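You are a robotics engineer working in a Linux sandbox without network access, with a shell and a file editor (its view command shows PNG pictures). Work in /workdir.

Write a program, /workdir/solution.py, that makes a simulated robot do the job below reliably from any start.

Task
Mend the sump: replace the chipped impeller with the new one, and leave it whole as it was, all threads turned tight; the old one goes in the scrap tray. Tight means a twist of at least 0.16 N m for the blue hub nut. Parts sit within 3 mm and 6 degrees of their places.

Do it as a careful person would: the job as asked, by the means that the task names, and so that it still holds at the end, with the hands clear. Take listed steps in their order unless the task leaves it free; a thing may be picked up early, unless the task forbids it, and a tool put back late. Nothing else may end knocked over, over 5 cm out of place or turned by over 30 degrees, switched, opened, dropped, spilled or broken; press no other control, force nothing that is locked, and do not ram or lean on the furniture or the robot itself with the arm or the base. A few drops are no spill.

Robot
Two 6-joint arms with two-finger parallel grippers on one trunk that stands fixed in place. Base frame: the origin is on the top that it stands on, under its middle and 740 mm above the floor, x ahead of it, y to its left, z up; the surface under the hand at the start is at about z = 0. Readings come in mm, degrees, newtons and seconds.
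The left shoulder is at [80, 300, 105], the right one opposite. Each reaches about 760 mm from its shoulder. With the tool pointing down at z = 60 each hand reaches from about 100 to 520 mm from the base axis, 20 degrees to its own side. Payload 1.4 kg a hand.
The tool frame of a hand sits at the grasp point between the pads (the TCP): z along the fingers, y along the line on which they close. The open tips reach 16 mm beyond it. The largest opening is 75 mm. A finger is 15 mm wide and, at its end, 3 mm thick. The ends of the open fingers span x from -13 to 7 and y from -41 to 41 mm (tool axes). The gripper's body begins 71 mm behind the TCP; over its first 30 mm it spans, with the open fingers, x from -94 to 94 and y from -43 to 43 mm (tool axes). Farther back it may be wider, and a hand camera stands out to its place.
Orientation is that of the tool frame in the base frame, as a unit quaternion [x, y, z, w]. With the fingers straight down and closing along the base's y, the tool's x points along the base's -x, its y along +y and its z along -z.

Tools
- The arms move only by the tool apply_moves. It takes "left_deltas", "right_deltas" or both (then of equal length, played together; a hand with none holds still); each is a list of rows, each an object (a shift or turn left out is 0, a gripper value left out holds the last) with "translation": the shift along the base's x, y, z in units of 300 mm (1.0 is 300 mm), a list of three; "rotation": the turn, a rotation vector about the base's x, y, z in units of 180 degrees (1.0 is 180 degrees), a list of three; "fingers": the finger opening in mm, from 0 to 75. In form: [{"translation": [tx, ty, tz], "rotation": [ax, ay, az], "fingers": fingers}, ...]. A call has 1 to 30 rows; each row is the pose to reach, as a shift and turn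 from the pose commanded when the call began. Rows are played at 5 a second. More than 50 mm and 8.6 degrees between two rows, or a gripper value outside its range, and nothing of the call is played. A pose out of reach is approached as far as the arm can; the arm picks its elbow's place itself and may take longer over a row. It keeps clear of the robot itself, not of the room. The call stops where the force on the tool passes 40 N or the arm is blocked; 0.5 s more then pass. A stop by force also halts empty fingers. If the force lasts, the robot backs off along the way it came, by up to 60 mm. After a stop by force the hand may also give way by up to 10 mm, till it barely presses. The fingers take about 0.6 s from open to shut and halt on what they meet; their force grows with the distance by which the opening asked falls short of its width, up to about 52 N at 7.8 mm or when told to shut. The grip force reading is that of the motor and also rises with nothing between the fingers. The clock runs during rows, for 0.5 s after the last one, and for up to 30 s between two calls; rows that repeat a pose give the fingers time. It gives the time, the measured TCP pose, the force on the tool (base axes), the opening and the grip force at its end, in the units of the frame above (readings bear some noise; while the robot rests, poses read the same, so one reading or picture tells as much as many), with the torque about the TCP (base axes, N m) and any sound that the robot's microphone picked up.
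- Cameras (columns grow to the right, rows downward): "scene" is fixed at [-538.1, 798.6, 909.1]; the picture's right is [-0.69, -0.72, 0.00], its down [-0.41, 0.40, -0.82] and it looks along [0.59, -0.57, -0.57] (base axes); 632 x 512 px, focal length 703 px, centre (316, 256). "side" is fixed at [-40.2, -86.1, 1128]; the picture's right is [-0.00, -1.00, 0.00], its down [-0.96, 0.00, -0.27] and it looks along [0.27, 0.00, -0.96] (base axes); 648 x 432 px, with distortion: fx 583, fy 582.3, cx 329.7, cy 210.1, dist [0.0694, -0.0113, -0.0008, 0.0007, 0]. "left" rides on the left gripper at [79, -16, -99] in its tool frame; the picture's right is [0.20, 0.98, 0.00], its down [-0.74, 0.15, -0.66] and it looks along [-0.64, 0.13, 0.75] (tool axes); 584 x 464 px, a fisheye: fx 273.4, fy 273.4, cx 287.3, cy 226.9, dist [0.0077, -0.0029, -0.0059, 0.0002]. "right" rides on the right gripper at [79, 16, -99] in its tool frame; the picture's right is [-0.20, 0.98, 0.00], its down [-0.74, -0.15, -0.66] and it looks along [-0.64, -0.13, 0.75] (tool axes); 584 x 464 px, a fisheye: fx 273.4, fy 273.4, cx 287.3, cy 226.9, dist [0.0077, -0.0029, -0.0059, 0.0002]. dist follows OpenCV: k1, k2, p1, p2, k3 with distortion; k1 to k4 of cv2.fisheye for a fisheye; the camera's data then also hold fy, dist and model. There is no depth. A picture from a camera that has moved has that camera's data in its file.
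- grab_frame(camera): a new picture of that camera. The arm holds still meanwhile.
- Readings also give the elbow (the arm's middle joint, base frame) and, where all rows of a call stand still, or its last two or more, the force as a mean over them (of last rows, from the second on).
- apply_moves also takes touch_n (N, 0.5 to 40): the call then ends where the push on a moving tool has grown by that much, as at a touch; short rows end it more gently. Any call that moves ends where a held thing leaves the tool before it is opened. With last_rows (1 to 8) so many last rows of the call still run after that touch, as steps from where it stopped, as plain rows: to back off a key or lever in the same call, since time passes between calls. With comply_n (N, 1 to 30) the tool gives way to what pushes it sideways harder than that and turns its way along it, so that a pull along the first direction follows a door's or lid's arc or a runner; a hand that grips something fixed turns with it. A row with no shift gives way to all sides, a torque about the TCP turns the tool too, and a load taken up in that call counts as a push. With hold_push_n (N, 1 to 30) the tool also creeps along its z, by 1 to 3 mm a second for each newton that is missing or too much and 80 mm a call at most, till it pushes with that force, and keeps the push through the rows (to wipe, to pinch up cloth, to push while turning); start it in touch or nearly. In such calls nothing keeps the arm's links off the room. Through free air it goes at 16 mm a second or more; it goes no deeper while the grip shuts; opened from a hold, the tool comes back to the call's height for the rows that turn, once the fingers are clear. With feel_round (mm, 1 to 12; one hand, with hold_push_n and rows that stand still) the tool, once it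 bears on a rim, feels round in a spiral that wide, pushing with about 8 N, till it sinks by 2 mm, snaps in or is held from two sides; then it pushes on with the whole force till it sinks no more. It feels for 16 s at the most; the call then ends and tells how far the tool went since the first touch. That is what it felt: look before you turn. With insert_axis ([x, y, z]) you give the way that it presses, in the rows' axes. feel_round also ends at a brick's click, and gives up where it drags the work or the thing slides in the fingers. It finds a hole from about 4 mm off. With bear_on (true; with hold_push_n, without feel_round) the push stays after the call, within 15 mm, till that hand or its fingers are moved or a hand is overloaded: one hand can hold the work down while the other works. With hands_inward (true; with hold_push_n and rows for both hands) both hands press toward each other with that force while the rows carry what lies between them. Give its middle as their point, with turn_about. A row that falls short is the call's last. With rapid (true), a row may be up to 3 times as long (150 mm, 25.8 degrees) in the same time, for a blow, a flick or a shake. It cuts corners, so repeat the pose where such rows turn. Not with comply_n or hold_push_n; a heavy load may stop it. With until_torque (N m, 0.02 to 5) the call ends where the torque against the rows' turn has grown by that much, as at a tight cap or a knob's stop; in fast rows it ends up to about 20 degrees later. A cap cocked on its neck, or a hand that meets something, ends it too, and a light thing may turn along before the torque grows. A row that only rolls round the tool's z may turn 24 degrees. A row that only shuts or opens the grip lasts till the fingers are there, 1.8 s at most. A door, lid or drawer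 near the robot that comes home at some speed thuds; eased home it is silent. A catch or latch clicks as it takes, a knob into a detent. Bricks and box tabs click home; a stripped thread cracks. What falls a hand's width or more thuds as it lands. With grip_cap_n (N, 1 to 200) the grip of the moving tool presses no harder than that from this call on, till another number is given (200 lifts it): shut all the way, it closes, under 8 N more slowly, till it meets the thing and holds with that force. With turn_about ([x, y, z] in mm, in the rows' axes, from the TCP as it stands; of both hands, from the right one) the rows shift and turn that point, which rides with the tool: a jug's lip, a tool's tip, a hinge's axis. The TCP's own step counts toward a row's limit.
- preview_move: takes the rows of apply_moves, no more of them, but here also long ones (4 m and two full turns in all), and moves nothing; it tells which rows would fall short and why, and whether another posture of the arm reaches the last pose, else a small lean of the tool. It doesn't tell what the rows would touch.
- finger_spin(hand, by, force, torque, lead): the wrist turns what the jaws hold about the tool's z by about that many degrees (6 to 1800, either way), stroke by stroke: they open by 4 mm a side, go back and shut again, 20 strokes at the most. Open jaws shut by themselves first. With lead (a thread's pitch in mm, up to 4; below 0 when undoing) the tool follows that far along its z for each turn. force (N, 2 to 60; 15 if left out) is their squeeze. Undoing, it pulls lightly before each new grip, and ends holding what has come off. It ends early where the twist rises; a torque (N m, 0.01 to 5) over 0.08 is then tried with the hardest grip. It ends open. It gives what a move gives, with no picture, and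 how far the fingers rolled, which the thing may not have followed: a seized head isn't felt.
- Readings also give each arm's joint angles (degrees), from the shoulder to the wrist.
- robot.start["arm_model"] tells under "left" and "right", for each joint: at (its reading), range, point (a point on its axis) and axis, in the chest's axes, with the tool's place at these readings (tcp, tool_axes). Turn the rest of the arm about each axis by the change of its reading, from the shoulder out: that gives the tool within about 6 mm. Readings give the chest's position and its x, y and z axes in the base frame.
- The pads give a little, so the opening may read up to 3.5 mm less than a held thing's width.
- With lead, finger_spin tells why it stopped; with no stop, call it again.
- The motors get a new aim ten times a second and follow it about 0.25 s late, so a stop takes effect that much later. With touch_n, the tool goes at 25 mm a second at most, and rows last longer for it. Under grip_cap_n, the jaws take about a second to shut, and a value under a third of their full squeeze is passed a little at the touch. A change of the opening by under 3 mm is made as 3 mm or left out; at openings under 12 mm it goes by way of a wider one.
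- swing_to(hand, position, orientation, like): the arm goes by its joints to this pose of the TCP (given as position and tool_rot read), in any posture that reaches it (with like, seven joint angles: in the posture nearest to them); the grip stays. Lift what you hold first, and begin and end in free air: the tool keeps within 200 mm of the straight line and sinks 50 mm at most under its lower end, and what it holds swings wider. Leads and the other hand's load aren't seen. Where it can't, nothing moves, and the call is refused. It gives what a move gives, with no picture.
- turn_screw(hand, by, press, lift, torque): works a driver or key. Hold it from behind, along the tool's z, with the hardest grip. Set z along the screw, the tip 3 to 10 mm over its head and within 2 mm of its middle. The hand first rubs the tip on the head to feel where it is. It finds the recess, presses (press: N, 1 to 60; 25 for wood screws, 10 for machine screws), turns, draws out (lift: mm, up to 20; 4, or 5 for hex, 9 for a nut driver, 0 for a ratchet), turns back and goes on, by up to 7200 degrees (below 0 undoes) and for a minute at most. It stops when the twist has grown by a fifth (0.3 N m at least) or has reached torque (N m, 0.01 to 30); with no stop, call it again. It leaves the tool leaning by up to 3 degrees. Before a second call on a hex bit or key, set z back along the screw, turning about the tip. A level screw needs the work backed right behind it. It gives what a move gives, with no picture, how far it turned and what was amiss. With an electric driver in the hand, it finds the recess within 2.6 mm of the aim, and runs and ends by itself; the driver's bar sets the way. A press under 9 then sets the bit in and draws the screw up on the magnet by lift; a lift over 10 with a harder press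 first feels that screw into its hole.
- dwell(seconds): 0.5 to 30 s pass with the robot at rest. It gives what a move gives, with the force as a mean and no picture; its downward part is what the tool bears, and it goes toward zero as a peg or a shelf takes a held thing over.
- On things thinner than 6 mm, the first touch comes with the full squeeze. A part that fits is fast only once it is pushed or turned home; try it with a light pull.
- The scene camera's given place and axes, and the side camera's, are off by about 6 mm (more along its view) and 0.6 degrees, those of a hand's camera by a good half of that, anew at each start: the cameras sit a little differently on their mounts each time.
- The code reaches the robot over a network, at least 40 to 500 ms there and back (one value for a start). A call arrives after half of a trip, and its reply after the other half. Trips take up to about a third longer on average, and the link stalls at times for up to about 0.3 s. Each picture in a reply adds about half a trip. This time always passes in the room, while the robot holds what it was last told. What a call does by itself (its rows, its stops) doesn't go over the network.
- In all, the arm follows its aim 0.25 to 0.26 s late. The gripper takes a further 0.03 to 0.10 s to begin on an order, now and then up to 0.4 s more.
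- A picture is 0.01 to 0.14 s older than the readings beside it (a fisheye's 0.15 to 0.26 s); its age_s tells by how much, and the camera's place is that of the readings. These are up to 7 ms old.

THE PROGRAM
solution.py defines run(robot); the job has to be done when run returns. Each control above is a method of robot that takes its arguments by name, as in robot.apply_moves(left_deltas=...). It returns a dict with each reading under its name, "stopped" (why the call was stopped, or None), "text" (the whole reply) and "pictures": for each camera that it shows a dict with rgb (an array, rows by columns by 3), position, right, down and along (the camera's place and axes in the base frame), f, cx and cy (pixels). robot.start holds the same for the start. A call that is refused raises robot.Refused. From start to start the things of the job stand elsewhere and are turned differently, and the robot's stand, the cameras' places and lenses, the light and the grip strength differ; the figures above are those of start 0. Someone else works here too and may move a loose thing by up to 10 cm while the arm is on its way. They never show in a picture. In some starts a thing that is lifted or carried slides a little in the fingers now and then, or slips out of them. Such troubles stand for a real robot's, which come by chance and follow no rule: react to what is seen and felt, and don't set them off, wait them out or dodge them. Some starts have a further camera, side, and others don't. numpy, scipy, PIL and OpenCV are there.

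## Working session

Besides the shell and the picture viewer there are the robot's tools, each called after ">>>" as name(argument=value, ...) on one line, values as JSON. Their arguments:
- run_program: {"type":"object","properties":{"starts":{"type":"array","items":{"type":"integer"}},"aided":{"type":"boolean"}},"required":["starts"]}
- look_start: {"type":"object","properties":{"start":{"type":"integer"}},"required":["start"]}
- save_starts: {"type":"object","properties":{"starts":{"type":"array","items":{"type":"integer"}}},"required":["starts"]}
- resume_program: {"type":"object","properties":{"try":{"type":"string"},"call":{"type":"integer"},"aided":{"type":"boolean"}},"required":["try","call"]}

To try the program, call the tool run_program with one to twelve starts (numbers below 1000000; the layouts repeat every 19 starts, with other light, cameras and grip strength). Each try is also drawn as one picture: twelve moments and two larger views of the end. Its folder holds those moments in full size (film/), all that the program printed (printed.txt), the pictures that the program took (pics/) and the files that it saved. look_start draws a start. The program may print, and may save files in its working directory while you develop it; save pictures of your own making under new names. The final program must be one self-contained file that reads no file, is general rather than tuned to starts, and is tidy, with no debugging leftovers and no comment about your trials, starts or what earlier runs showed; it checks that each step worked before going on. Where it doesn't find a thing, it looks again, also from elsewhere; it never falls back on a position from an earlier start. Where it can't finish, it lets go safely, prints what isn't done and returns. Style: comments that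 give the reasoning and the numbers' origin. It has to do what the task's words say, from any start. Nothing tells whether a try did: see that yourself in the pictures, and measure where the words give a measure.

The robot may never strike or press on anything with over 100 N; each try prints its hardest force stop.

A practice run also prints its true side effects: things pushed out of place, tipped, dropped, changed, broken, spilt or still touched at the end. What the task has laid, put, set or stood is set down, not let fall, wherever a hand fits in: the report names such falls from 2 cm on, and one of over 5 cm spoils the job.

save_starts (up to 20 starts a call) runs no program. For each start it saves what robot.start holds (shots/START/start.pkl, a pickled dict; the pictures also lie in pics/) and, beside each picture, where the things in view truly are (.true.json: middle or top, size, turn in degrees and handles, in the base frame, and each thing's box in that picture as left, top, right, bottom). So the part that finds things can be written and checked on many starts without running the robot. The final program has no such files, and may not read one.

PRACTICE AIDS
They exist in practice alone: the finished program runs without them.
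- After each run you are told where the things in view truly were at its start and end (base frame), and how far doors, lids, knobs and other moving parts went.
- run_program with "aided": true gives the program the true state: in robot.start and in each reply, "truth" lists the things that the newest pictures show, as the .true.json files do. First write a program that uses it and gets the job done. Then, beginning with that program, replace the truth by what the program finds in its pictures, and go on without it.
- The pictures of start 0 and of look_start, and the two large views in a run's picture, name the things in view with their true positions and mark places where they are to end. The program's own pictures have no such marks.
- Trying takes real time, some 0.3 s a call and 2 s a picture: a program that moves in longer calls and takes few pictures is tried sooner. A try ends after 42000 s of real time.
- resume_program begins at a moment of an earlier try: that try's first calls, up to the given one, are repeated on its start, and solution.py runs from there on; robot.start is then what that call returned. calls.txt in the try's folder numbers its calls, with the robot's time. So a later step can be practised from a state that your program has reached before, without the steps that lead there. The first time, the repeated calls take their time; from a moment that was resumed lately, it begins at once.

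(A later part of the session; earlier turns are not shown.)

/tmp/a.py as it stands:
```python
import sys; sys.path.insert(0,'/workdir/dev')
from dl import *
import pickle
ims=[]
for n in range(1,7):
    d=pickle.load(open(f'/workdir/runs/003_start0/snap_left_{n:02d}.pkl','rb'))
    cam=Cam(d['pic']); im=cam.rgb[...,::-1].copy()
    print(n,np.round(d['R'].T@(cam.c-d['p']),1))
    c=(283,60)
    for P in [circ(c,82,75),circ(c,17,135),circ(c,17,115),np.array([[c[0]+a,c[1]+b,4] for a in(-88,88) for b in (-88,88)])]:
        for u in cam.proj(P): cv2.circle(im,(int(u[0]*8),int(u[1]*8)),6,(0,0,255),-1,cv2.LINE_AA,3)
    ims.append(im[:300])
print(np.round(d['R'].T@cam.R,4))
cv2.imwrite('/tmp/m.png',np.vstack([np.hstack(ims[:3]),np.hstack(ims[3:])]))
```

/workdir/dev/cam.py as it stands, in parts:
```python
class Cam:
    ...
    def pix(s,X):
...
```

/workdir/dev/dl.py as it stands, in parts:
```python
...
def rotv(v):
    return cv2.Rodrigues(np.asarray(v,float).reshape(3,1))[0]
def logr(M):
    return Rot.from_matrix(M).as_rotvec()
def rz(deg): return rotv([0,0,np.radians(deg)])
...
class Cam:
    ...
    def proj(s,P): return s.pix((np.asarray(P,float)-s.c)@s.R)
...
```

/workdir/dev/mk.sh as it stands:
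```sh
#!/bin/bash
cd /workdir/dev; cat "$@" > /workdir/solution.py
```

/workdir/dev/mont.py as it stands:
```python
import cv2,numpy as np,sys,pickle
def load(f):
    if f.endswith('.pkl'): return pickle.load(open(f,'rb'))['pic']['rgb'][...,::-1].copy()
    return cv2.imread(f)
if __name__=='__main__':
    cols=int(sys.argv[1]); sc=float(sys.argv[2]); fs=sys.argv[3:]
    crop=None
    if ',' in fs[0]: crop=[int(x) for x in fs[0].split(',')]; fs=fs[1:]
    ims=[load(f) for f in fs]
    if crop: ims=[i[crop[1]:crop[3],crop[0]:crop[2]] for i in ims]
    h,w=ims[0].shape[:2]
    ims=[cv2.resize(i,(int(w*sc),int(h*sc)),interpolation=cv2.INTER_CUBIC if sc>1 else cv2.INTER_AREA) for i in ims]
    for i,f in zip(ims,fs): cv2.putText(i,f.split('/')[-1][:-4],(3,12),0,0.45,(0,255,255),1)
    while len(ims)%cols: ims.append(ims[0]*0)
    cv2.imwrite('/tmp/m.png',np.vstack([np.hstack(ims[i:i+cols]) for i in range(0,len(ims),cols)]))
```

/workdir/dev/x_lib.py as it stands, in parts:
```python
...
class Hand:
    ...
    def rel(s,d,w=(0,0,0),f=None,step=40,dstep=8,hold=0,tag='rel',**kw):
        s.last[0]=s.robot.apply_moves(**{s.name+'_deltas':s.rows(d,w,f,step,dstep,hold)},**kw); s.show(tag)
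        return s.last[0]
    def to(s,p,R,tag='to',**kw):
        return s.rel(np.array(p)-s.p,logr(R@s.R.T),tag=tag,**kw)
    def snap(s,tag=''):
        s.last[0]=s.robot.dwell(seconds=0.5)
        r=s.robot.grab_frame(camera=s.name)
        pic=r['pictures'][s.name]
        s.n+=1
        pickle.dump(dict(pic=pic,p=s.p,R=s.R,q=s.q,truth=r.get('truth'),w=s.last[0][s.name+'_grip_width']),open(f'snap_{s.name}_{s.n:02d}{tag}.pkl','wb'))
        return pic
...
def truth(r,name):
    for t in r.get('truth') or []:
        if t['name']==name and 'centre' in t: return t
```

View /tmp/m.png

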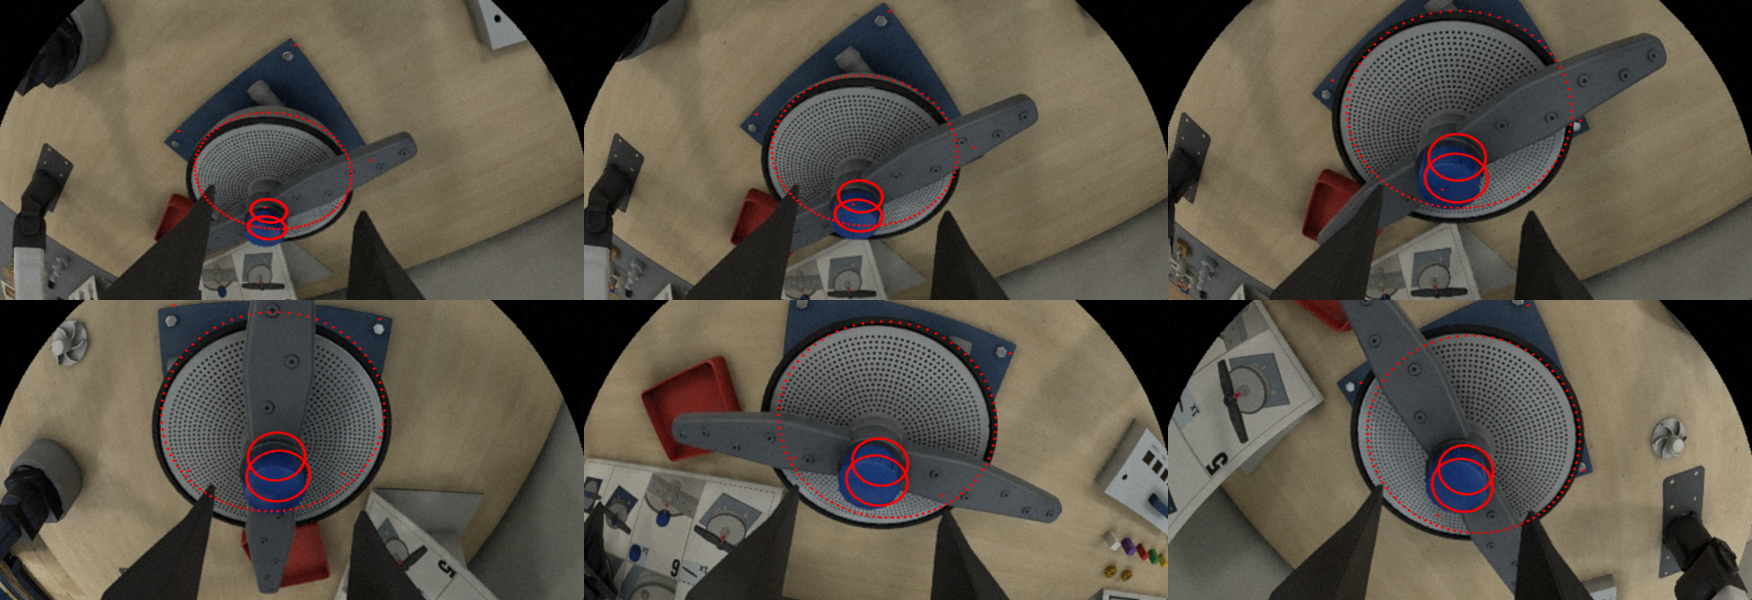

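```bash
cd /workdir/dev; cat > edge.py <<'E'
from scipy.optimize import least_squares
def chans(rgb):
    f=cv2.GaussianBlur(rgb.astype(np.float32),(0,0),0.7)
    return {'lum':f.mean(2),'blue':f[...,2]-f[...,0],'sum':f.mean(2)+8}
def samp(img,uv):
    return cv2.remap(img,uv[...,0].astype(np.float32),uv[...,1].astype(np.float32),cv2.INTER_LINEAR,borderMode=cv2.BORDER_REPLICATE)
def ring(r,z,n,c=(0,0),a0=0,a1=360):
    a=np.radians(a0+(a1-a0)*(np.arange(n)+.5)/n); u=np.c_[np.cos(a),np.sin(a),np.zeros(n)]
    return u*r+[c[0],c[1],z],np.c_[-u[:,1],u[:,0],u[:,2]],u
def seg(a,b,out,n):
    a=np.array(a,float); b=np.array(b,float); t=(np.arange(n)+.5)[:,None]/n
    return a+(b-a)*t,np.tile((b-a)/np.linalg.norm(b-a),(n,1)),np.tile(np.array(out,float),(n,1))
def cat(*cs): return tuple(np.vstack(x) for x in zip(*cs))
def cyl(r,z0,z1,eye,n=24,c=(0,0)):
    d=eye[:2]-c; az=np.degrees(np.arctan2(d[1],d[0])); h=np.degrees(np.arccos(min(r/np.linalg.norm(d),1)))
    cs=[ring(r,z1,n,c,az+h,az+360-h),ring(r,z0,n,c,az-h,az+h)]
    for a in np.radians([az+h,az-h]):
        u=np.array([np.cos(a),np.sin(a),0]); cs.append(seg(u*r+[*c,z0],u*r+[*c,z1],u,n//4))
    return cat(*cs)
def measure(ch,uv,nrm,name,pol,w):
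    s=np.arange(-w-1,w+1.01,0.5)
    P=uv[:,None]+s[None,:,None]*nrm[:,None]; t=nrm[:,::-1]*[1,-1]
    pr=sum(samp(ch[name],P+k*t[:,None]) for k in(-1,0,1))/3; sm=samp(ch['sum'],P)
    g=(pr[:,2:]-pr[:,:-2])*pol; s=s[1:-1]
    gn=g/sm[:,1:-1]
    pk=(g[:,1:-1]>=g[:,2:])&(g[:,1:-1]>g[:,:-2])
    sc=np.where(pk,np.minimum(gn[:,1:-1],0.25)*np.exp(-.5*(s[1:-1]/w)**2),0)
    i=sc.argmax(1)+1; j=np.arange(len(i))
    a,b,c=g[j,i-1],g[j,i],g[j,i+1]
    return s[i]+0.25*(a-c)/np.minimum(a-2*b+c,-1e-6),np.where(sc.max(1)>0,gn[j,i],0)
def normals(cam,f,P,T,O):
    uv=cam.pix(f(P)); t=cam.pix(f(P+0.2*T))-uv; o=cam.pix(f(P+0.2*O))-uv
    n=t[:,::-1]*[1,-1]; n/=np.linalg.norm(n,axis=1)[:,None]+1e-12
    return uv,n*np.sign((n*o).sum(1))[:,None]
E
cat kin.py cam.py edge.py > dl.py
cat > ba1.py <<'E'
from dl import *
import pickle,sys
D=dict(ph=100,pz=4,ri=78,zi=79,ro=85,zo=77,nr=16.6,br=6,bp=88,bz=8)
FREE=['ph','ri','zi','ro','zo','nr','bp','br','bz']
def model(D,eye):
    h=D['ph']; out=[]
    for k in range(4):
        Q=rz(90*k); e=Q.T@eye; z=0 if e[0]>h else D['pz']
        P,T,O=seg([h,-h+4,z],[h,h-4,z],[1,0,0],30); out.append(('blue',-1,(P@Q.T,T@Q.T,O@Q.T)))
        out.append(('lum',-1,cyl(D['br'],D['pz'],D['bz'],eye,8,(Q@[D['bp'],D['bp'],0])[:2])))
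    out.append(('lum',-1,ring(D['ri'],D['zi'],90)))
    out.append(('lum',1,ring(D['ro'],D['zo'],90)))
    out.append(('blue',-1,cyl(D['nr'],115,135,eye)))
    return out
def vis(P,eye):
    def at(z): return P+(eye-P)*((z-P[:,2])/(eye[2]-P[:,2]))[:,None]
    ok=np.ones(len(P),bool)
    for z,r in[(76,90),(45,85),(20,75)]: ok&=~((P[:,2]<z-12)&(np.hypot(*at(z)[:,:2].T)<r))
    for z in(97,110):
        a=at(z); ok&=~((P[:,2]<z-5)&(abs(a[:,0])<24)&(abs(a[:,1])<153))
    a=at(135); ok&=~((P[:,2]<100)&(np.hypot(*a[:,:2].T)<22))
    return ok
views=[]
for n in range(1,8):
    d=pickle.load(open(f'/workdir/runs/003_start0/snap_left_{n:02d}.pkl','rb')); cam=Cam(d['pic'])
    views.append(dict(cam=cam,ch=chans(cam.rgb),d=d,c=cam.c-[283,60,0],R=cam.R.copy()))
dark=np.max([v['ch']['lum'] for v in views],0)<62
dark=cv2.dilate(cv2.morphologyEx(dark.astype(np.uint8),cv2.MORPH_OPEN,np.ones((3,3))),np.ones((9,9)))
def pose(v,x): return v['c']+x[:3],rotv(x[3:6]/100)@v['R']
X=np.r_[np.zeros(6*len(views)),[D[k] for k in FREE]]
for it,w in enumerate([20,14,8,5,3,3,2,2]):
    obs=[]
    Dn=dict(D,**dict(zip(FREE,X[-len(FREE):])))
    for i,v in enumerate(views):
        c,R=pose(v,X[6*i:]); o=[]
        for name,pol,(P,T,O) in model(Dn,c):
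            uv,n=normals(v['cam'],lambda P:(P-c)@R,P,T,O)
            s,g=measure(v['ch'],uv,n,name,pol,w)
            ok=vis(P,c)&(g>0.06)&(samp(dark,uv[None])[0]==0)&(uv>3).all(1)&(uv<[580,460]).all(1)
            o.append((ok,uv+n*s[:,None],n))
        obs.append((c,o))
    def res(X):
        Dn=dict(D,**dict(zip(FREE,X[-len(FREE):]))); r=[]
        for i,v in enumerate(views):
            c,R=pose(v,X[6*i:])
            for (name,pol,(P,T,O)),(ok,m,n) in zip(model(Dn,obs[i][0]),obs[i][1]):
                r.append(((v['cam'].pix((P[ok]-c)@R)-m[ok])*n[ok]).sum(1))
        r.append((X[-len(FREE):]-[D[k] for k in FREE])*(3 if it<2 else 0.05))
        return np.concatenate(r)
    s=least_squares(res,X,loss='soft_l1' if it<3 else 'cauchy',f_scale=max(w/6,0.4),max_nfev=12); X=s.x
    print(w,np.median(abs(s.fun)),len(s.fun),dict(zip(FREE,np.round(X[-len(FREE):],2).tolist())))
ims=[]
for i,v in enumerate(views):
    c,R=pose(v,X[6*i:]); d=v['d']
    # true tool pose, if the mount were nominal
    Q=R@v['R'].T; tp=c+Q@(d['p']-v['cam'].c)+[283,60,0]
    print(np.round(tp-d['p'],1),np.round(np.degrees(logr(Q)),2))
    im=v['cam'].rgb[...,::-1].copy()
    for ok,m,n in obs[i][1]:
        for u in m[ok]: cv2.circle(im,(int(u[0]*8),int(u[1]*8)),5,(0,0,255),-1,cv2.LINE_AA,3)
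    ims.append(im[:280])
cv2.imwrite('/tmp/m.png',np.vstack([np.hstack(ims[:3]),np.hstack(ims[3:6])]))
E
time python3 ba1.py
```

```text
20 1.0320983776173094 1635 {'ph': 99.75, 'ri': 80.11, 'zi': 77.52, 'ro': 85.34, 'zo': 77.53, 'nr': 15.36, 'bp': 88.41, 'br': 0.67, 'bz': 7.71}
14 0.4680858599582447 1733 {'ph': 101.21, 'ri': 82.57, 'zi': 76.75, 'ro': 88.43, 'zo': 77.24, 'nr': 16.71, 'bp': 88.71, 'br': 4.03, 'bz': 7.68}
8 0.26380064912509865 1782 {'ph': 103.43, 'ri': 85.24, 'zi': 76.22, 'ro': 91.73, 'zo': 76.87, 'nr': 17.42, 'bp': 90.75, 'br': 4.71, 'bz': 5.95}
5 0.19958277640341862 1813 {'ph': 103.01, 'ri': 84.66, 'zi': 76.4, 'ro': 91.42, 'zo': 76.75, 'nr': 17.22, 'bp': 90.32, 'br': 4.7, 'bz': 6.28}
3 0.17994516207712422 1806 {'ph': 102.8, 'ri': 84.45, 'zi': 76.57, 'ro': 91.13, 'zo': 77.04, 'nr': 17.11, 'bp': 90.11, 'br': 4.67, 'bz': 6.61}
3 0.18205712997404966 1801 {'ph': 102.75, 'ri': 84.42, 'zi': 76.58, 'ro': 91.09, 'zo': 77.04, 'nr': 17.09, 'bp': 90.06, 'br': 4.67, 'bz': 6.64}
2 0.16897595736574608 1789 {'ph': 102.59, 'ri': 84.26, 'zi': 76.67, 'ro': 90.89, 'zo': 77.19, 'nr': 17.03, 'bp': 89.89, 'br': 4.66, 'bz': 6.85}
2 0.166485078725512 1784 {'ph': 102.56, 'ri': 84.22, 'zi': 76.69, 'ro': 90.85, 'zo': 77.19, 'nr': 17.01, 'bp': 89.86, 'br': 4.65, 'bz': 6.94}
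[-5.6  9.6  2.1] [ 1.4   0.57 -1.23]
[-5.1  8.7  1.1] [ 1.1   0.38 -1.55]
[-3.3  7.8  1.2] [ 1.13  0.51 -1.5 ]
[1.8 9.9 0.8] [ 1.27  0.78 -1.34]
[-5.5  3.1  1.3] [ 1.3   0.53 -1.74]
[-3.8 -1.   0.6] [ 1.55  0.77 -1.67]
[-0.4 -0.5  0.4] [ 1.55  0.93 -1.29]
real	0m28.786s
user	0m34.697s
sys	0m0.161s
```

View /tmp/m.png

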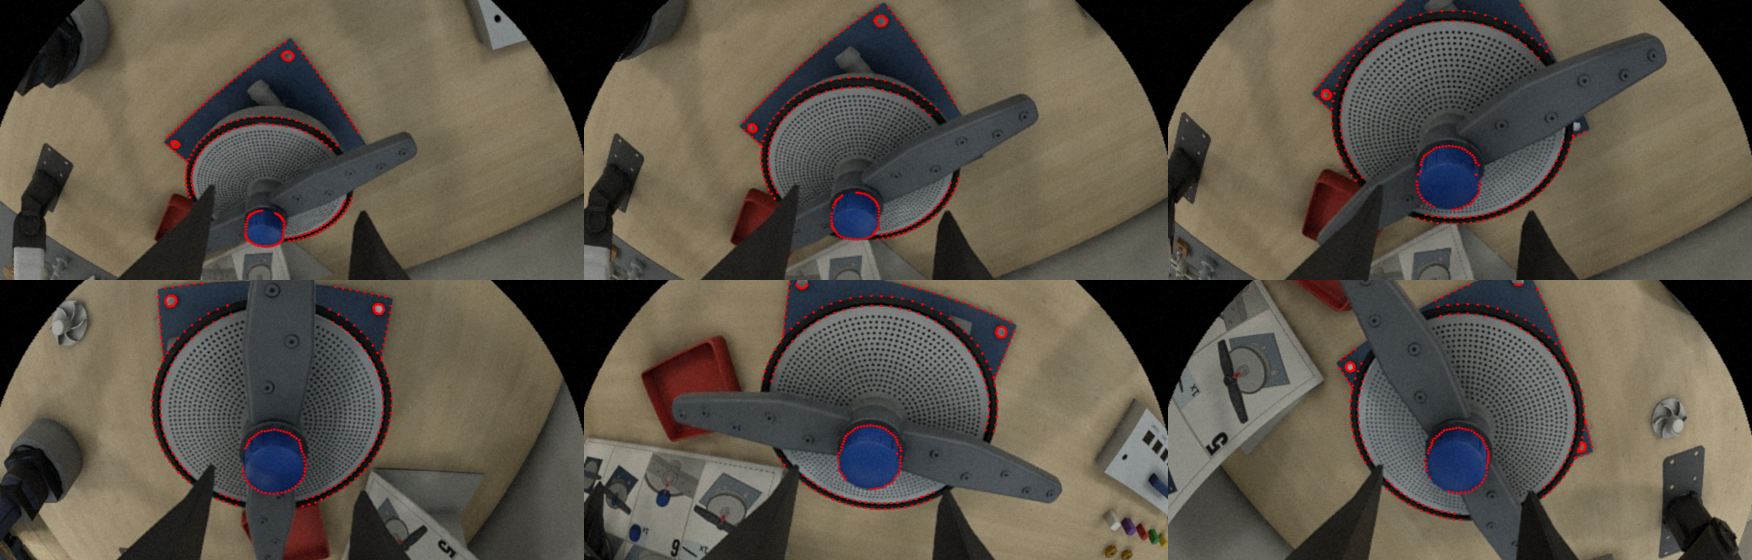

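```bash
cd /workdir/dev; cat > e2.py <<'E'
def run(robot):
    last=[robot.start]
    c=np.array(truth(robot.start,'blue hub nut')['centre'])
    for name,sg in(('left',1),('right',-1)):
        H=Hand(robot,name,last)
        d=c[:2]-[60,300*sg]; az=np.degrees(np.arctan2(d[1],d[0])); r=np.linalg.norm(d); u=np.r_[d/r,0]
        H.to([300,300*sg,150],pose(0,0))
        H.to([230,300*sg,140],pose(0,-8))
        for f in(75,55,35,15,0):
            H.rel([0,0,0],f=f,hold=2); H.snap('f')
        H.to([300,280*sg,200],pose(0,15),f=75)
        b=max(r-330,0); t=b/8
        for back,side,z,tilt,roll in [(100+b,0,200,12,0),(60+b,60,170,8,-30),(60+b,-60,170,8,30),(0,0,165,8+t,0),(0,0,175,12+t,-60),(0,0,175,12+t,60),(30,0,230,25+t,0),(b+130,0,130,0,0)]:
            p=c-u*back+side*np.array([-u[1],u[0],0]); p[2]=z
            if z<140: H.to([p[0],p[1],190],pose(az,10,roll))
            H.to(p,pose(az,tilt,roll)); H.snap('s')
        H.to([p[0],p[1],190],pose(az,10,0))
        H.to([280,300*sg,190],pose(0,10))
E
./mk.sh kin.py x_lib.py e2.py
```

```text
(no output)
```

>>> run_program(starts=[0,1,15], aided=true)

```text
start 0: the program ran to its end; ended at 98 s after 90 calls; force stops 0; side effects: none; picture: runs/004_start0/film.png
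truly, at the start (base frame, mm): new impeller middle [83.0, 150.0, 11.0], turned 133.0 degrees; filter screen middle [283.0, 60.0, 83.0], turned -90.0 degrees; spare spray arm middle [283.0, 60.0, 104.0], turned -90.0 degrees; blue hub nut middle [283.0, 60.0, 125.0], turned -90.0 degrees; scrap tray top [314.0, -146.0, 4.0], turned 109.0 degrees; sump leaflet middle [506.0, -240.0, 133.0], turned -89.0 degrees; white key cap middle [348.0, 450.0, 14.0], turned -95.0 degrees; scrap tray middle [314.0, -146.0, 13.0], turned -71.0 degrees; purple key cap middle [348.0, 510.0, 14.0], turned -85.0 degrees; panel fascia middle [233.0, 475.0, 21.0], turned -92.0 degrees; thumb nut middle [418.0, 540.0, 8.0], turned -90.0 degrees; red key cap middle [348.0, 570.0, 14.0], turned -100.0 degrees; thumb nut middle [418.0, 610.0, 8.0], turned -90.0 degrees; green key cap middle [348.0, 630.0, 14.0], turned -80.0 degrees; grey bonnet middle [173.0, -600.0, 30.0], turned -90.0 degrees
truly, at the end (base frame, mm): new impeller middle [83.0, 150.0, 11.0], turned 133.0 degrees; filter screen middle [283.0, 60.0, 83.0], turned -90.0 degrees; spare spray arm middle [283.0, 60.0, 104.0], turned -90.0 degrees; blue hub nut middle [283.0, 60.0, 125.0], turned -90.0 degrees; scrap tray top [314.0, -146.0, 4.0], turned 109.0 degrees; scrap tray middle [314.0, -146.0, 13.0], turned -71.0 degrees; white key cap middle [348.0, 450.0, 14.0], turned -95.0 degrees; panel fascia middle [233.0, 475.0, 21.0], turned -92.0 degrees; sump leaflet middle [506.0, -240.0, 133.0], turned -89.0 degrees; purple key cap middle [348.0, 510.0, 14.0], turned -85.0 degrees; red key cap middle [348.0, 570.0, 14.0], turned -100.0 degrees; thumb nut middle [418.0, 540.0, 8.0], turned -90.0 degrees; grey bonnet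 middle [173.0, -600.0, 30.0], turned -90.0 degrees; green key cap middle [348.0, 630.0, 14.0], turned -80.0 degrees; thumb nut middle [418.0, 610.0, 8.0], turned -90.0 degrees; steel plunger middle [83.0, -618.0, 25.0], turned -90.0 degrees
p [231.1, -301.1, 141.2] z [-0.134  0.    -0.991] F [0.9, -0.2, 0.7] T [0.0, 0.03, -0.03] w 55.0 0.0 q [ -0.3  -5.5 108.   85.2  90.1  -0.2] None []
rel t 57.4 p [231.1, -301.1, 141.2] z [-0.134  0.    -0.991] F [0.9, 1.3, 0.2] T [-0.01, 0.03, 0.0] w 35.1 0.0 q [ -0.3  -5.5 108.   85.2  90.1  -0.2] None []
rel t 60.1 p [230.9, -301.2, 141.3] z [-0.134  0.    -0.991] F [-0.3, 0.3, -0.7] T [0.02, -0.04, -0.03] w 14.8 0.1 q [ -0.3  -5.5 108.   85.3  90.1  -0.2] None []
rel t 62.7 p [230.9, -301.2, 141.2] z [-0.134  0.    -0.991] F [0.7, -0.2, 0.5] T [-0.01, 0.0, -0.02] w 0.0 39.9 q [ -0.3  -5.5 108.   85.3  90.1  -0.2] None []
to t 65.4 p [298.5, -279.0, 197.5] z [ 0.242  0.004 -0.97 ] F [2.3, -0.7, 1.5] T [0.08, 0.09, 0.06] w 74.9 0.1 q [ 4.8 -8.1 94.6 79.5 90.9  4.7] None []
to t 67.6 p [182.3, -104.3, 203.3] z [ 0.126  0.187 -0.974] F [-0.4, -0.9, -1.3] T [0.02, -0.02, -0.03] w 74.9 0.1 q [58.3 -8.5 93.5 82.  90.5  0.5] None []
to t 70.4 p [151.6, -41.2, 168.8] z [ 0.072  0.12  -0.99 ] F [-1.1, -5.6, -3.7] T [0.1, 0.01, 0.06] w 74.9 0.1 q [65.7  1.4 92.5 78.1 91.  36.7] None []
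to t 74.0 p [250.6, -98.2, 170.3] z [ 0.074  0.11  -0.991] F [-0.7, 0.2, 0.3] T [0.01, -0.02, -0.06] w 74.9 0.1 q [ 51.6   2.4  91.1  78.8  89.4 -36.6] None []
to t 77.0 p [283.8, 54.3, 166.9] z [ 0.175  0.295 -0.939] F [-4.5, -6.6, -4.9] T [0.05, 0.0, 0.02] w 74.9 0.0 q [57.6 25.6 63.4 71.  89.5 -0.8] None []
to t 80.7 p [281.8, 62.5, 171.1] z [ 0.204  0.335 -0.92 ] F [4.7, 5.7, 3.4] T [-0.09, -0.02, 0.0] w 74.9 0.0 q [52.8 18.8 74.4 63.8 87.8 54.6] None []
to t 85.6 p [283.6, 59.3, 176.0] z [ 0.2    0.337 -0.92 ] F [3.6, 6.4, 3.4] T [-0.09, 0.06, -0.05] w 74.9 0.0 q [ 63.6  18.7  73.4  64.9  91.7 -54.3] None []
to t 89.3 p [265.7, 35.3, 230.7] z [ 0.317  0.505 -0.803] F [2.4, 5.4, 4.3] T [-0.08, 0.04, -0.02] w 74.9 0.1 q [58.6  5.9 78.9 58.6 90.4 -0.2] None []
to t 92.3 p [165.8, -127.2, 192.9] z [ 0.098  0.152 -0.983] F [1.5, 2.0, 2.8] T [0.08, 0.03, 0.04] w 74.9 0.2 q [ 58.6 -12.7  99.3  83.1  90.3   0.5] None []
to t 93.3 p [165.3, -133.9, 131.5] z [ 0.003  0.006 -1.   ] F [1.9, 2.6, 2.2] T [-0.08, 0.03, 0.0] w 74.9 0.1 q [ 57.7  -7.2 109.8  77.   90.   -0.4] None []
to t 95.7 p [166.6, -127.6, 186.4] z [ 0.091  0.14  -0.986] F [0.5, -0.3, -2.2] T [0.02, -0.04, 0.02] w 74.9 0.1 q [ 58.4 -12.5 100.7  82.2  90.3   0.2] None []
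to t 98.0 p [278.5, -300.0, 190.7] z [ 0.175  0.003 -0.985] F [-2.6, -0.7, -3.4] T [0.03, 0.02, 0.08] w 74.9 0.0 q [ 0.  -9.3 97.1 82.2 89.8 -0.6] None []

start 1: the program ran to its end; ended at 95 s after 90 calls; force stops 0; side effects: none; picture: runs/004_start1/film.png
truly, at the start (base frame, mm): new impeller middle [311.0, 137.0, 11.0], turned -41.0 degrees; filter screen middle [233.0, -40.0, 83.0], turned -90.0 degrees; spare spray arm middle [233.0, -40.0, 104.0], turned -90.0 degrees; blue hub nut middle [233.0, -40.0, 125.0], turned -90.0 degrees; scrap tray top [238.0, -238.0, 4.0], turned 103.0 degrees; scrap tray middle [238.0, -238.0, 13.0], turned -77.0 degrees; white key cap middle [298.0, 350.0, 14.0], turned -95.0 degrees; sump leaflet middle [478.0, -366.0, 133.0], turned -86.0 degrees; thumb nut middle [368.0, 440.0, 8.0], turned -90.0 degrees; purple key cap middle [298.0, 410.0, 14.0], turned -85.0 degrees; red key cap middle [298.0, 470.0, 14.0], turned -100.0 degrees; thumb nut middle [368.0, 510.0, 8.0], turned -90.0 degrees; panel fascia middle [183.0, 375.0, 21.0], turned -92.0 degrees; green key cap middle [298.0, 530.0, 14.0], turned -80.0 degrees; panel leaflet middle [522.0, 700.0, 133.0], turned -90.0 degrees
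truly, at the end (base frame, mm): new impeller middle [311.0, 137.0, 11.0], turned -41.0 degrees; filter screen middle [233.0, -40.0, 83.0], turned -90.0 degrees; spare spray arm middle [233.0, -40.0, 104.0], turned -90.0 degrees; blue hub nut middle [233.0, -40.0, 125.0], turned -90.0 degrees; scrap tray top [238.0, -238.0, 4.0], turned 103.0 degrees; white key cap middle [298.0, 350.0, 14.0], turned -95.0 degrees; scrap tray middle [238.0, -238.0, 13.0], turned -77.0 degrees; panel fascia middle [183.0, 375.0, 21.0], turned -92.0 degrees; purple key cap middle [298.0, 410.0, 14.0], turned -85.0 degrees; sump leaflet middle [478.0, -366.0, 133.0], turned -86.0 degrees; red key cap middle [298.0, 470.0, 14.0], turned -100.0 degrees; thumb nut middle [368.0, 440.0, 8.0], turned -90.0 degrees
0.6] z [-0.128  0.    -0.992] F [1.9, 0.3, 1.7] T [-0.01, -0.01, 0.0] w 55.0 0.0 q [ -0.6  -5.3 107.8  84.8  90.   -0.6] None []
rel t 56.2 p [233.5, -302.1, 140.6] z [-0.128  0.002 -0.992] F [1.9, -0.5, 1.6] T [-0.01, -0.02, -0.03] w 35.0 0.0 q [ -0.6  -5.3 107.8  84.8  90.   -0.6] None []
rel t 58.9 p [233.5, -302.1, 140.5] z [-0.128  0.002 -0.992] F [1.3, 0.5, 0.7] T [-0.02, 0.0, -0.05] w 15.0 0.1 q [ -0.6  -5.3 107.9  84.8  90.   -0.6] None []
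rel t 61.6 p [233.4, -302.3, 140.5] z [-0.128  0.002 -0.992] F [0.8, 0.6, 0.1] T [-0.02, 0.01, -0.02] w 0.0 41.5 q [ -0.6  -5.3 107.9  84.8  90.   -0.7] None []
to t 64.0 p [296.3, -279.0, 200.3] z [ 0.242 -0.    -0.97 ] F [0.5, -1.3, -2.6] T [-0.02, 0.06, 0.05] w 74.8 0.0 q [ 5.1 -8.3 94.1 80.2 91.3  5.1] None []
to t 66.2 p [176.9, -124.4, 202.3] z [ 0.131  0.182 -0.975] F [-1.0, -3.4, -4.2] T [0.06, -0.02, 0.0] w 74.8 0.0 q [ 56.6 -12.7  97.   82.7  90.5   0.6] None []
to t 69.0 p [150.5, -58.2, 171.3] z [ 0.074  0.112 -0.991] F [2.1, 1.5, 1.9] T [0.02, 0.08, 0.03] w 74.8 0.0 q [64.2 -1.8 95.1 79.  91.  37.4] None []
to t 72.4 p [250.5, -121.6, 168.5] z [ 0.074  0.113 -0.991] F [-2.3, -0.4, -0.6] T [0.03, 0.02, -0.06] w 74.8 0.0 q [ 48.3  -1.5  95.5  78.2  88.9 -37.8] None []
to t 75.1 p [235.1, -40.6, 165.4] z [ 0.079  0.124 -0.989] F [1.6, -0.7, 0.5] T [-0.02, 0.03, 0.08] w 74.8 0.0 q [55.9 11.6 81.6 78.3 89.7 -0.4] None []
to t 78.5 p [231.0, -38.0, 173.8] z [ 0.108  0.166 -0.98 ] F [1.6, 4.2, 2.6] T [-0.06, -0.01, 0.04] w 74.8 0.1 q [49.6  4.5 88.8 75.3 88.5 53.1] None []
to t 83.4 p [235.0, -41.6, 175.8] z [ 0.108  0.172 -0.979] F [0.4, 0.9, 0.8] T [-0.07, 0.01, -0.04] w 74.8 0.0 q [ 62.8   4.3  88.5  75.5  91.  -52.8] None []
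to t 86.9 p [213.4, -64.5, 228.2] z [ 0.233  0.348 -0.908] F [-1.5, -1.5, -4.5] T [0.01, -0.03, 0.07] w 74.8 0.0 q [57.2 -6.9 87.8 74.4 90.4 -0.2] None []
to t 89.3 p [164.5, -148.6, 191.9] z [ 0.105  0.155 -0.982] F [1.2, 3.7, 2.6] T [0.01, -0.02, -0.04] w 74.8 0.0 q [ 55.5 -17.  102.6  83.7  90.   -0.6] None []
to t 90.3 p [158.7, -147.4, 133.7] z [ 0.004  0.005 -1.   ] F [-1.4, -3.1, -1.9] T [-0.03, -0.01, -0.02] w 74.8 0.0 q [ 57.1 -10.5 112.1  78.   90.2   0.8] None []
to t 92.6 p [159.8, -148.0, 183.3] z [ 0.085  0.133 -0.987] F [0.3, 3.3, 2.2] T [-0.03, -0.02, 0.0] w 74.8 0.1 q [ 56.5 -16.6 104.3  83.1  89.9   0.2] None []
to t 95.0 p [280.0, -302.8, 193.1] z [ 0.181 -0.003 -0.983] F [0.5, -0.7, -0.3] T [0.08, -0.03, 0.07] w 74.8 0.0 q [-0.5 -9.2 96.4 82.4 90.1 -0.9] None []

start 15: the program ran to its end; ended at 94 s after 90 calls; force stops 0; side effects: none; picture: runs/004_start15/film.png
truly, at the start (base frame, mm): new impeller middle [219.0, 171.0, 11.0], turned 75.0 degrees; filter screen middle [283.0, 10.0, 83.0], turned -90.0 degrees; spare spray arm middle [283.0, 10.0, 104.0], turned -90.0 degrees; blue hub nut middle [283.0, 10.0, 125.0], turned -90.0 degrees; scrap tray top [258.0, -183.0, 4.0], turned 104.0 degrees; sump leaflet middle [541.0, -321.0, 133.0], turned -86.0 degrees; white key cap middle [348.0, 400.0, 14.0], turned -95.0 degrees; purple key cap middle [348.0, 460.0, 14.0], turned -85.0 degrees; scrap tray middle [258.0, -183.0, 13.0], turned -76.0 degrees; thumb nut middle [418.0, 490.0, 8.0], turned -90.0 degrees; panel fascia middle [233.0, 425.0, 21.0], turned -92.0 degrees; red key cap middle [348.0, 520.0, 14.0], turned -100.0 degrees; thumb nut middle [418.0, 560.0, 8.0], turned -90.0 degrees; green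 key cap middle [348.0, 580.0, 14.0], turned -80.0 degrees; grey bonnet middle [173.0, -650.0, 30.0], turned -90.0 degrees
truly, at the end (base frame, mm): new impeller middle [219.0, 171.0, 11.0], turned 75.0 degrees; filter screen middle [283.0, 10.0, 83.0], turned -90.0 degrees; spare spray arm middle [283.0, 10.0, 104.0], turned -90.0 degrees; blue hub nut middle [283.0, 10.0, 125.0], turned -90.0 degrees; scrap tray top [258.0, -183.0, 4.0], turned 104.0 degrees; white key cap middle [348.0, 400.0, 14.0], turned -95.0 degrees; panel fascia middle [233.0, 425.0, 21.0], turned -92.0 degrees; scrap tray middle [258.0, -183.0, 13.0], turned -76.0 degrees; purple key cap middle [348.0, 460.0, 14.0], turned -85.0 degrees; sump leaflet middle [541.0, -321.0, 133.0], turned -86.0 degrees; thumb nut middle [418.0, 490.0, 8.0], turned -90.0 degrees; grey bonnet middle [173.0, -650.0, 30.0], turned -90.0 degrees; steel plunger middle [83.0, -668.0, 25.0], turned -90.0 degrees
.9, -299.7, 141.5] z [-0.142 -0.    -0.99 ] F [2.2, 0.0, 1.8] T [0.0, -0.03, 0.02] w 55.0 0.0 q [  0.2  -5.8 108.3  85.6  90.    0. ] None []
rel t 55.8 p [227.8, -299.7, 141.5] z [-0.144 -0.    -0.99 ] F [1.3, -0.1, 1.6] T [0.03, -0.02, 0.0] w 35.0 0.0 q [  0.2  -5.8 108.3  85.6  90.    0. ] None []
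rel t 58.5 p [227.7, -299.7, 141.5] z [-0.144 -0.    -0.99 ] F [2.1, -0.3, 1.6] T [0.02, 0.01, 0.01] w 15.0 0.1 q [  0.2  -5.8 108.3  85.6  90.    0. ] None []
rel t 61.1 p [227.7, -299.7, 141.4] z [-0.144 -0.    -0.99 ] F [1.4, 0.1, 0.5] T [0.0, -0.03, -0.02] w 0.0 44.2 q [  0.2  -5.8 108.3  85.6  90.    0. ] None []
to t 63.5 p [296.9, -283.0, 198.1] z [ 0.242  0.002 -0.97 ] F [-0.1, -1.1, -3.6] T [0.02, -0.03, -0.02] w 74.8 0.0 q [ 3.9 -8.4 94.6 79.8 90.8  4. ] None []
to t 65.7 p [198.0, -112.9, 201.7] z [ 0.132  0.179 -0.975] F [-1.4, -3.6, -5.3] T [0.02, 0.01, -0.01] w 74.8 0.1 q [53.7 -8.1 93.5 81.8 90.  -0.2] None []
to t 68.3 p [168.4, -45.9, 170.4] z [ 0.086  0.113 -0.99 ] F [-1.6, -5.1, -3.6] T [0.01, 0.0, 0.08] w 74.8 0.0 q [62.1  1.7 91.8 78.4 91.3 37.5] None []
to t 71.7 p [265.7, -112.6, 170.5] z [ 0.079  0.112 -0.991] F [2.1, 2.8, 2.5] T [-0.04, -0.05, -0.06] w 74.8 0.1 q [ 47.1   2.4  91.1  78.6  89.  -36.7] None []
to t 74.4 p [281.6, 6.6, 163.6] z [ 0.139  0.203 -0.969] F [-3.7, -4.7, -3.7] T [0.03, 0.01, 0.08] w 74.8 0.0 q [54.  21.2 69.7 74.8 89.6 -0.5] None []
to t 77.8 p [283.2, 13.3, 174.8] z [ 0.187  0.246 -0.951] F [-1.0, -1.2, -1.0] T [0.0, 0.0, 0.12] w 74.8 0.0 q [48.7 14.5 77.9 69.6 88.7 54.1] None []
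to t 82.7 p [282.5, 10.2, 175.0] z [ 0.175  0.256 -0.951] F [0.9, 1.4, 0.8] T [0.09, 0.03, -0.07] w 74.8 0.1 q [ 60.3  13.9  78.6  69.5  91.5 -53.3] None []
to t 86.1 p [264.6, -15.1, 230.3] z [ 0.301  0.425 -0.854] F [2.5, 4.1, 4.6] T [-0.08, 0.04, 0.07] w 74.8 0.0 q [54.4  1.6 81.4 65.6 89.9 -0.9] None []
to t 88.7 p [180.5, -134.4, 191.6] z [ 0.118  0.138 -0.983] F [2.9, 3.1, 3.3] T [0.07, -0.01, 0.03] w 74.8 0.1 q [ 54.6 -12.4  99.3  82.7  90.9   0.6] None []
to t 89.8 p [173.7, -139.9, 131.2] z [ 0.001  0.003 -1.   ] F [-2.3, -3.2, -2.0] T [0.04, -0.02, -0.04] w 74.8 0.1 q [ 54.5  -7.1 109.7  77.2  89.9   0.3] None []
to t 92.1 p [176.4, -138.5, 186.9] z [ 0.087  0.141 -0.986] F [-2.2, -0.6, -4.2] T [0.07, -0.06, -0.05] w 74.8 0.0 q [ 53.6 -13.1 101.   82.6  89.2  -0.4] None []
to t 94.1 p [279.7, -301.3, 193.0] z [ 0.177 -0.008 -0.984] F [-1.8, 0.4, -4.0] T [-0.01, 0.0, -0.1] w 74.8 0.0 q [ 0.1 -9.  96.3 82.5 90.5  0.1] None []
```

```bash
cd /workdir
python3 dev/mont.py 3 1.1 runs/004_start0/snap_left_0[1345]f.pkl runs/004_start1/snap_right_0[14]f.pkl
```

```text
(no output)
```

View /tmp/m.png

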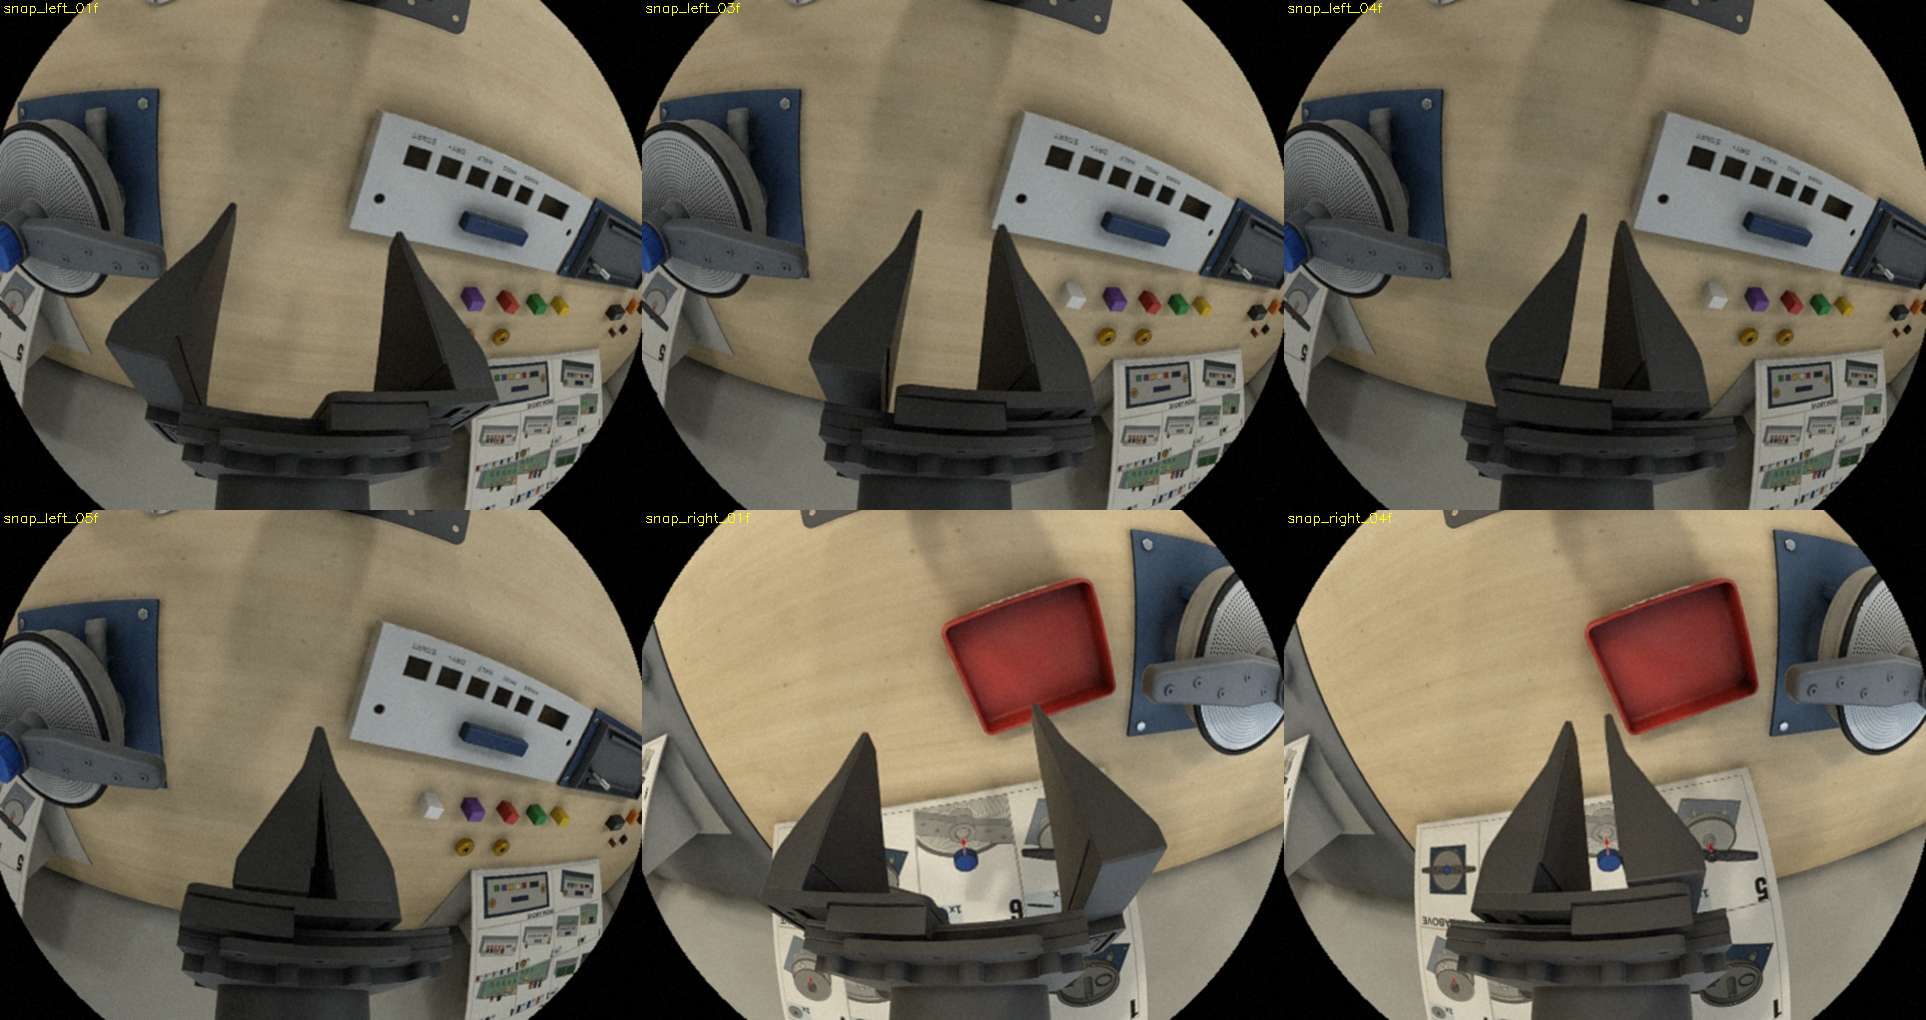

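```bash
cd /workdir/dev; cat > /tmp/a.py <<'E'
import sys; sys.path.insert(0,'/workdir/dev')
from dl import *
import pickle
# back-project the pictures onto the pad planes with the nominal mount
tiles=[]
for run,hand,n in [(0,'left',1),(1,'left',1),(15,'left',1),(0,'right',1),(1,'right',1),(15,'right',1)]:
    d=pickle.load(open(f'/workdir/runs/004_start{run}/snap_{hand}_{n:02d}f.pkl','rb')); cam=Cam(d['pic'])
    print(hand,np.round(d['R'].T@(cam.c-d['p']),2),np.round(d['R'].T@cam.R,3).tolist())
    for sg in (-1,1):
        xs,zs=np.meshgrid(np.arange(-70,30,1/3),np.arange(-80,35,1/3))
        P=np.stack([xs,np.full_like(xs,sg*d['w']/2),zs],-1)
        im=samp(cam.rgb,cam.proj(P@d['R'].T+d['p']))[...,::-1]
        im=(255*(im/255.)**0.6).astype(np.uint8)
        for x in range(-70,30,10): cv2.line(im,((x+70)*3,0),((x+70)*3,400),(0,255,0) if x==0 else (90,90,0))
        for z in range(-80,35,10): cv2.line(im,(0,(z+80)*3),(400,(z+80)*3),(0,255,0) if z==0 else (90,90,0))
        tiles.append(im)
cv2.imwrite('/tmp/m.png',np.vstack([np.hstack(tiles[:6]),np.hstack(tiles[6:])]))
E
python3 /tmp/a.py
```

```text
left [ 78.72 -16.04 -98.97] [[0.203, -0.739, -0.643], [0.979, 0.155, 0.132], [0.002, -0.656, 0.755]]
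left [ 79.04 -16.73 -99.42] [[0.205, -0.738, -0.643], [0.979, 0.154, 0.136], [-0.001, -0.657, 0.754]]
left [ 79.5  -16.19 -99.14] [[0.203, -0.738, -0.643], [0.979, 0.154, 0.132], [0.001, -0.656, 0.754]]
right [ 78.64  17.16 -98.91] [[-0.201, -0.739, -0.643], [0.979, -0.151, -0.134], [0.002, -0.656, 0.754]]
right [ 79.34  15.5  -98.57] [[-0.2, -0.738, -0.645], [0.98, -0.152, -0.129], [-0.003, -0.658, 0.753]]
right [ 79.74  16.79 -98.66] [[-0.204, -0.737, -0.644], [0.979, -0.153, -0.135], [0.001, -0.658, 0.753]]
```

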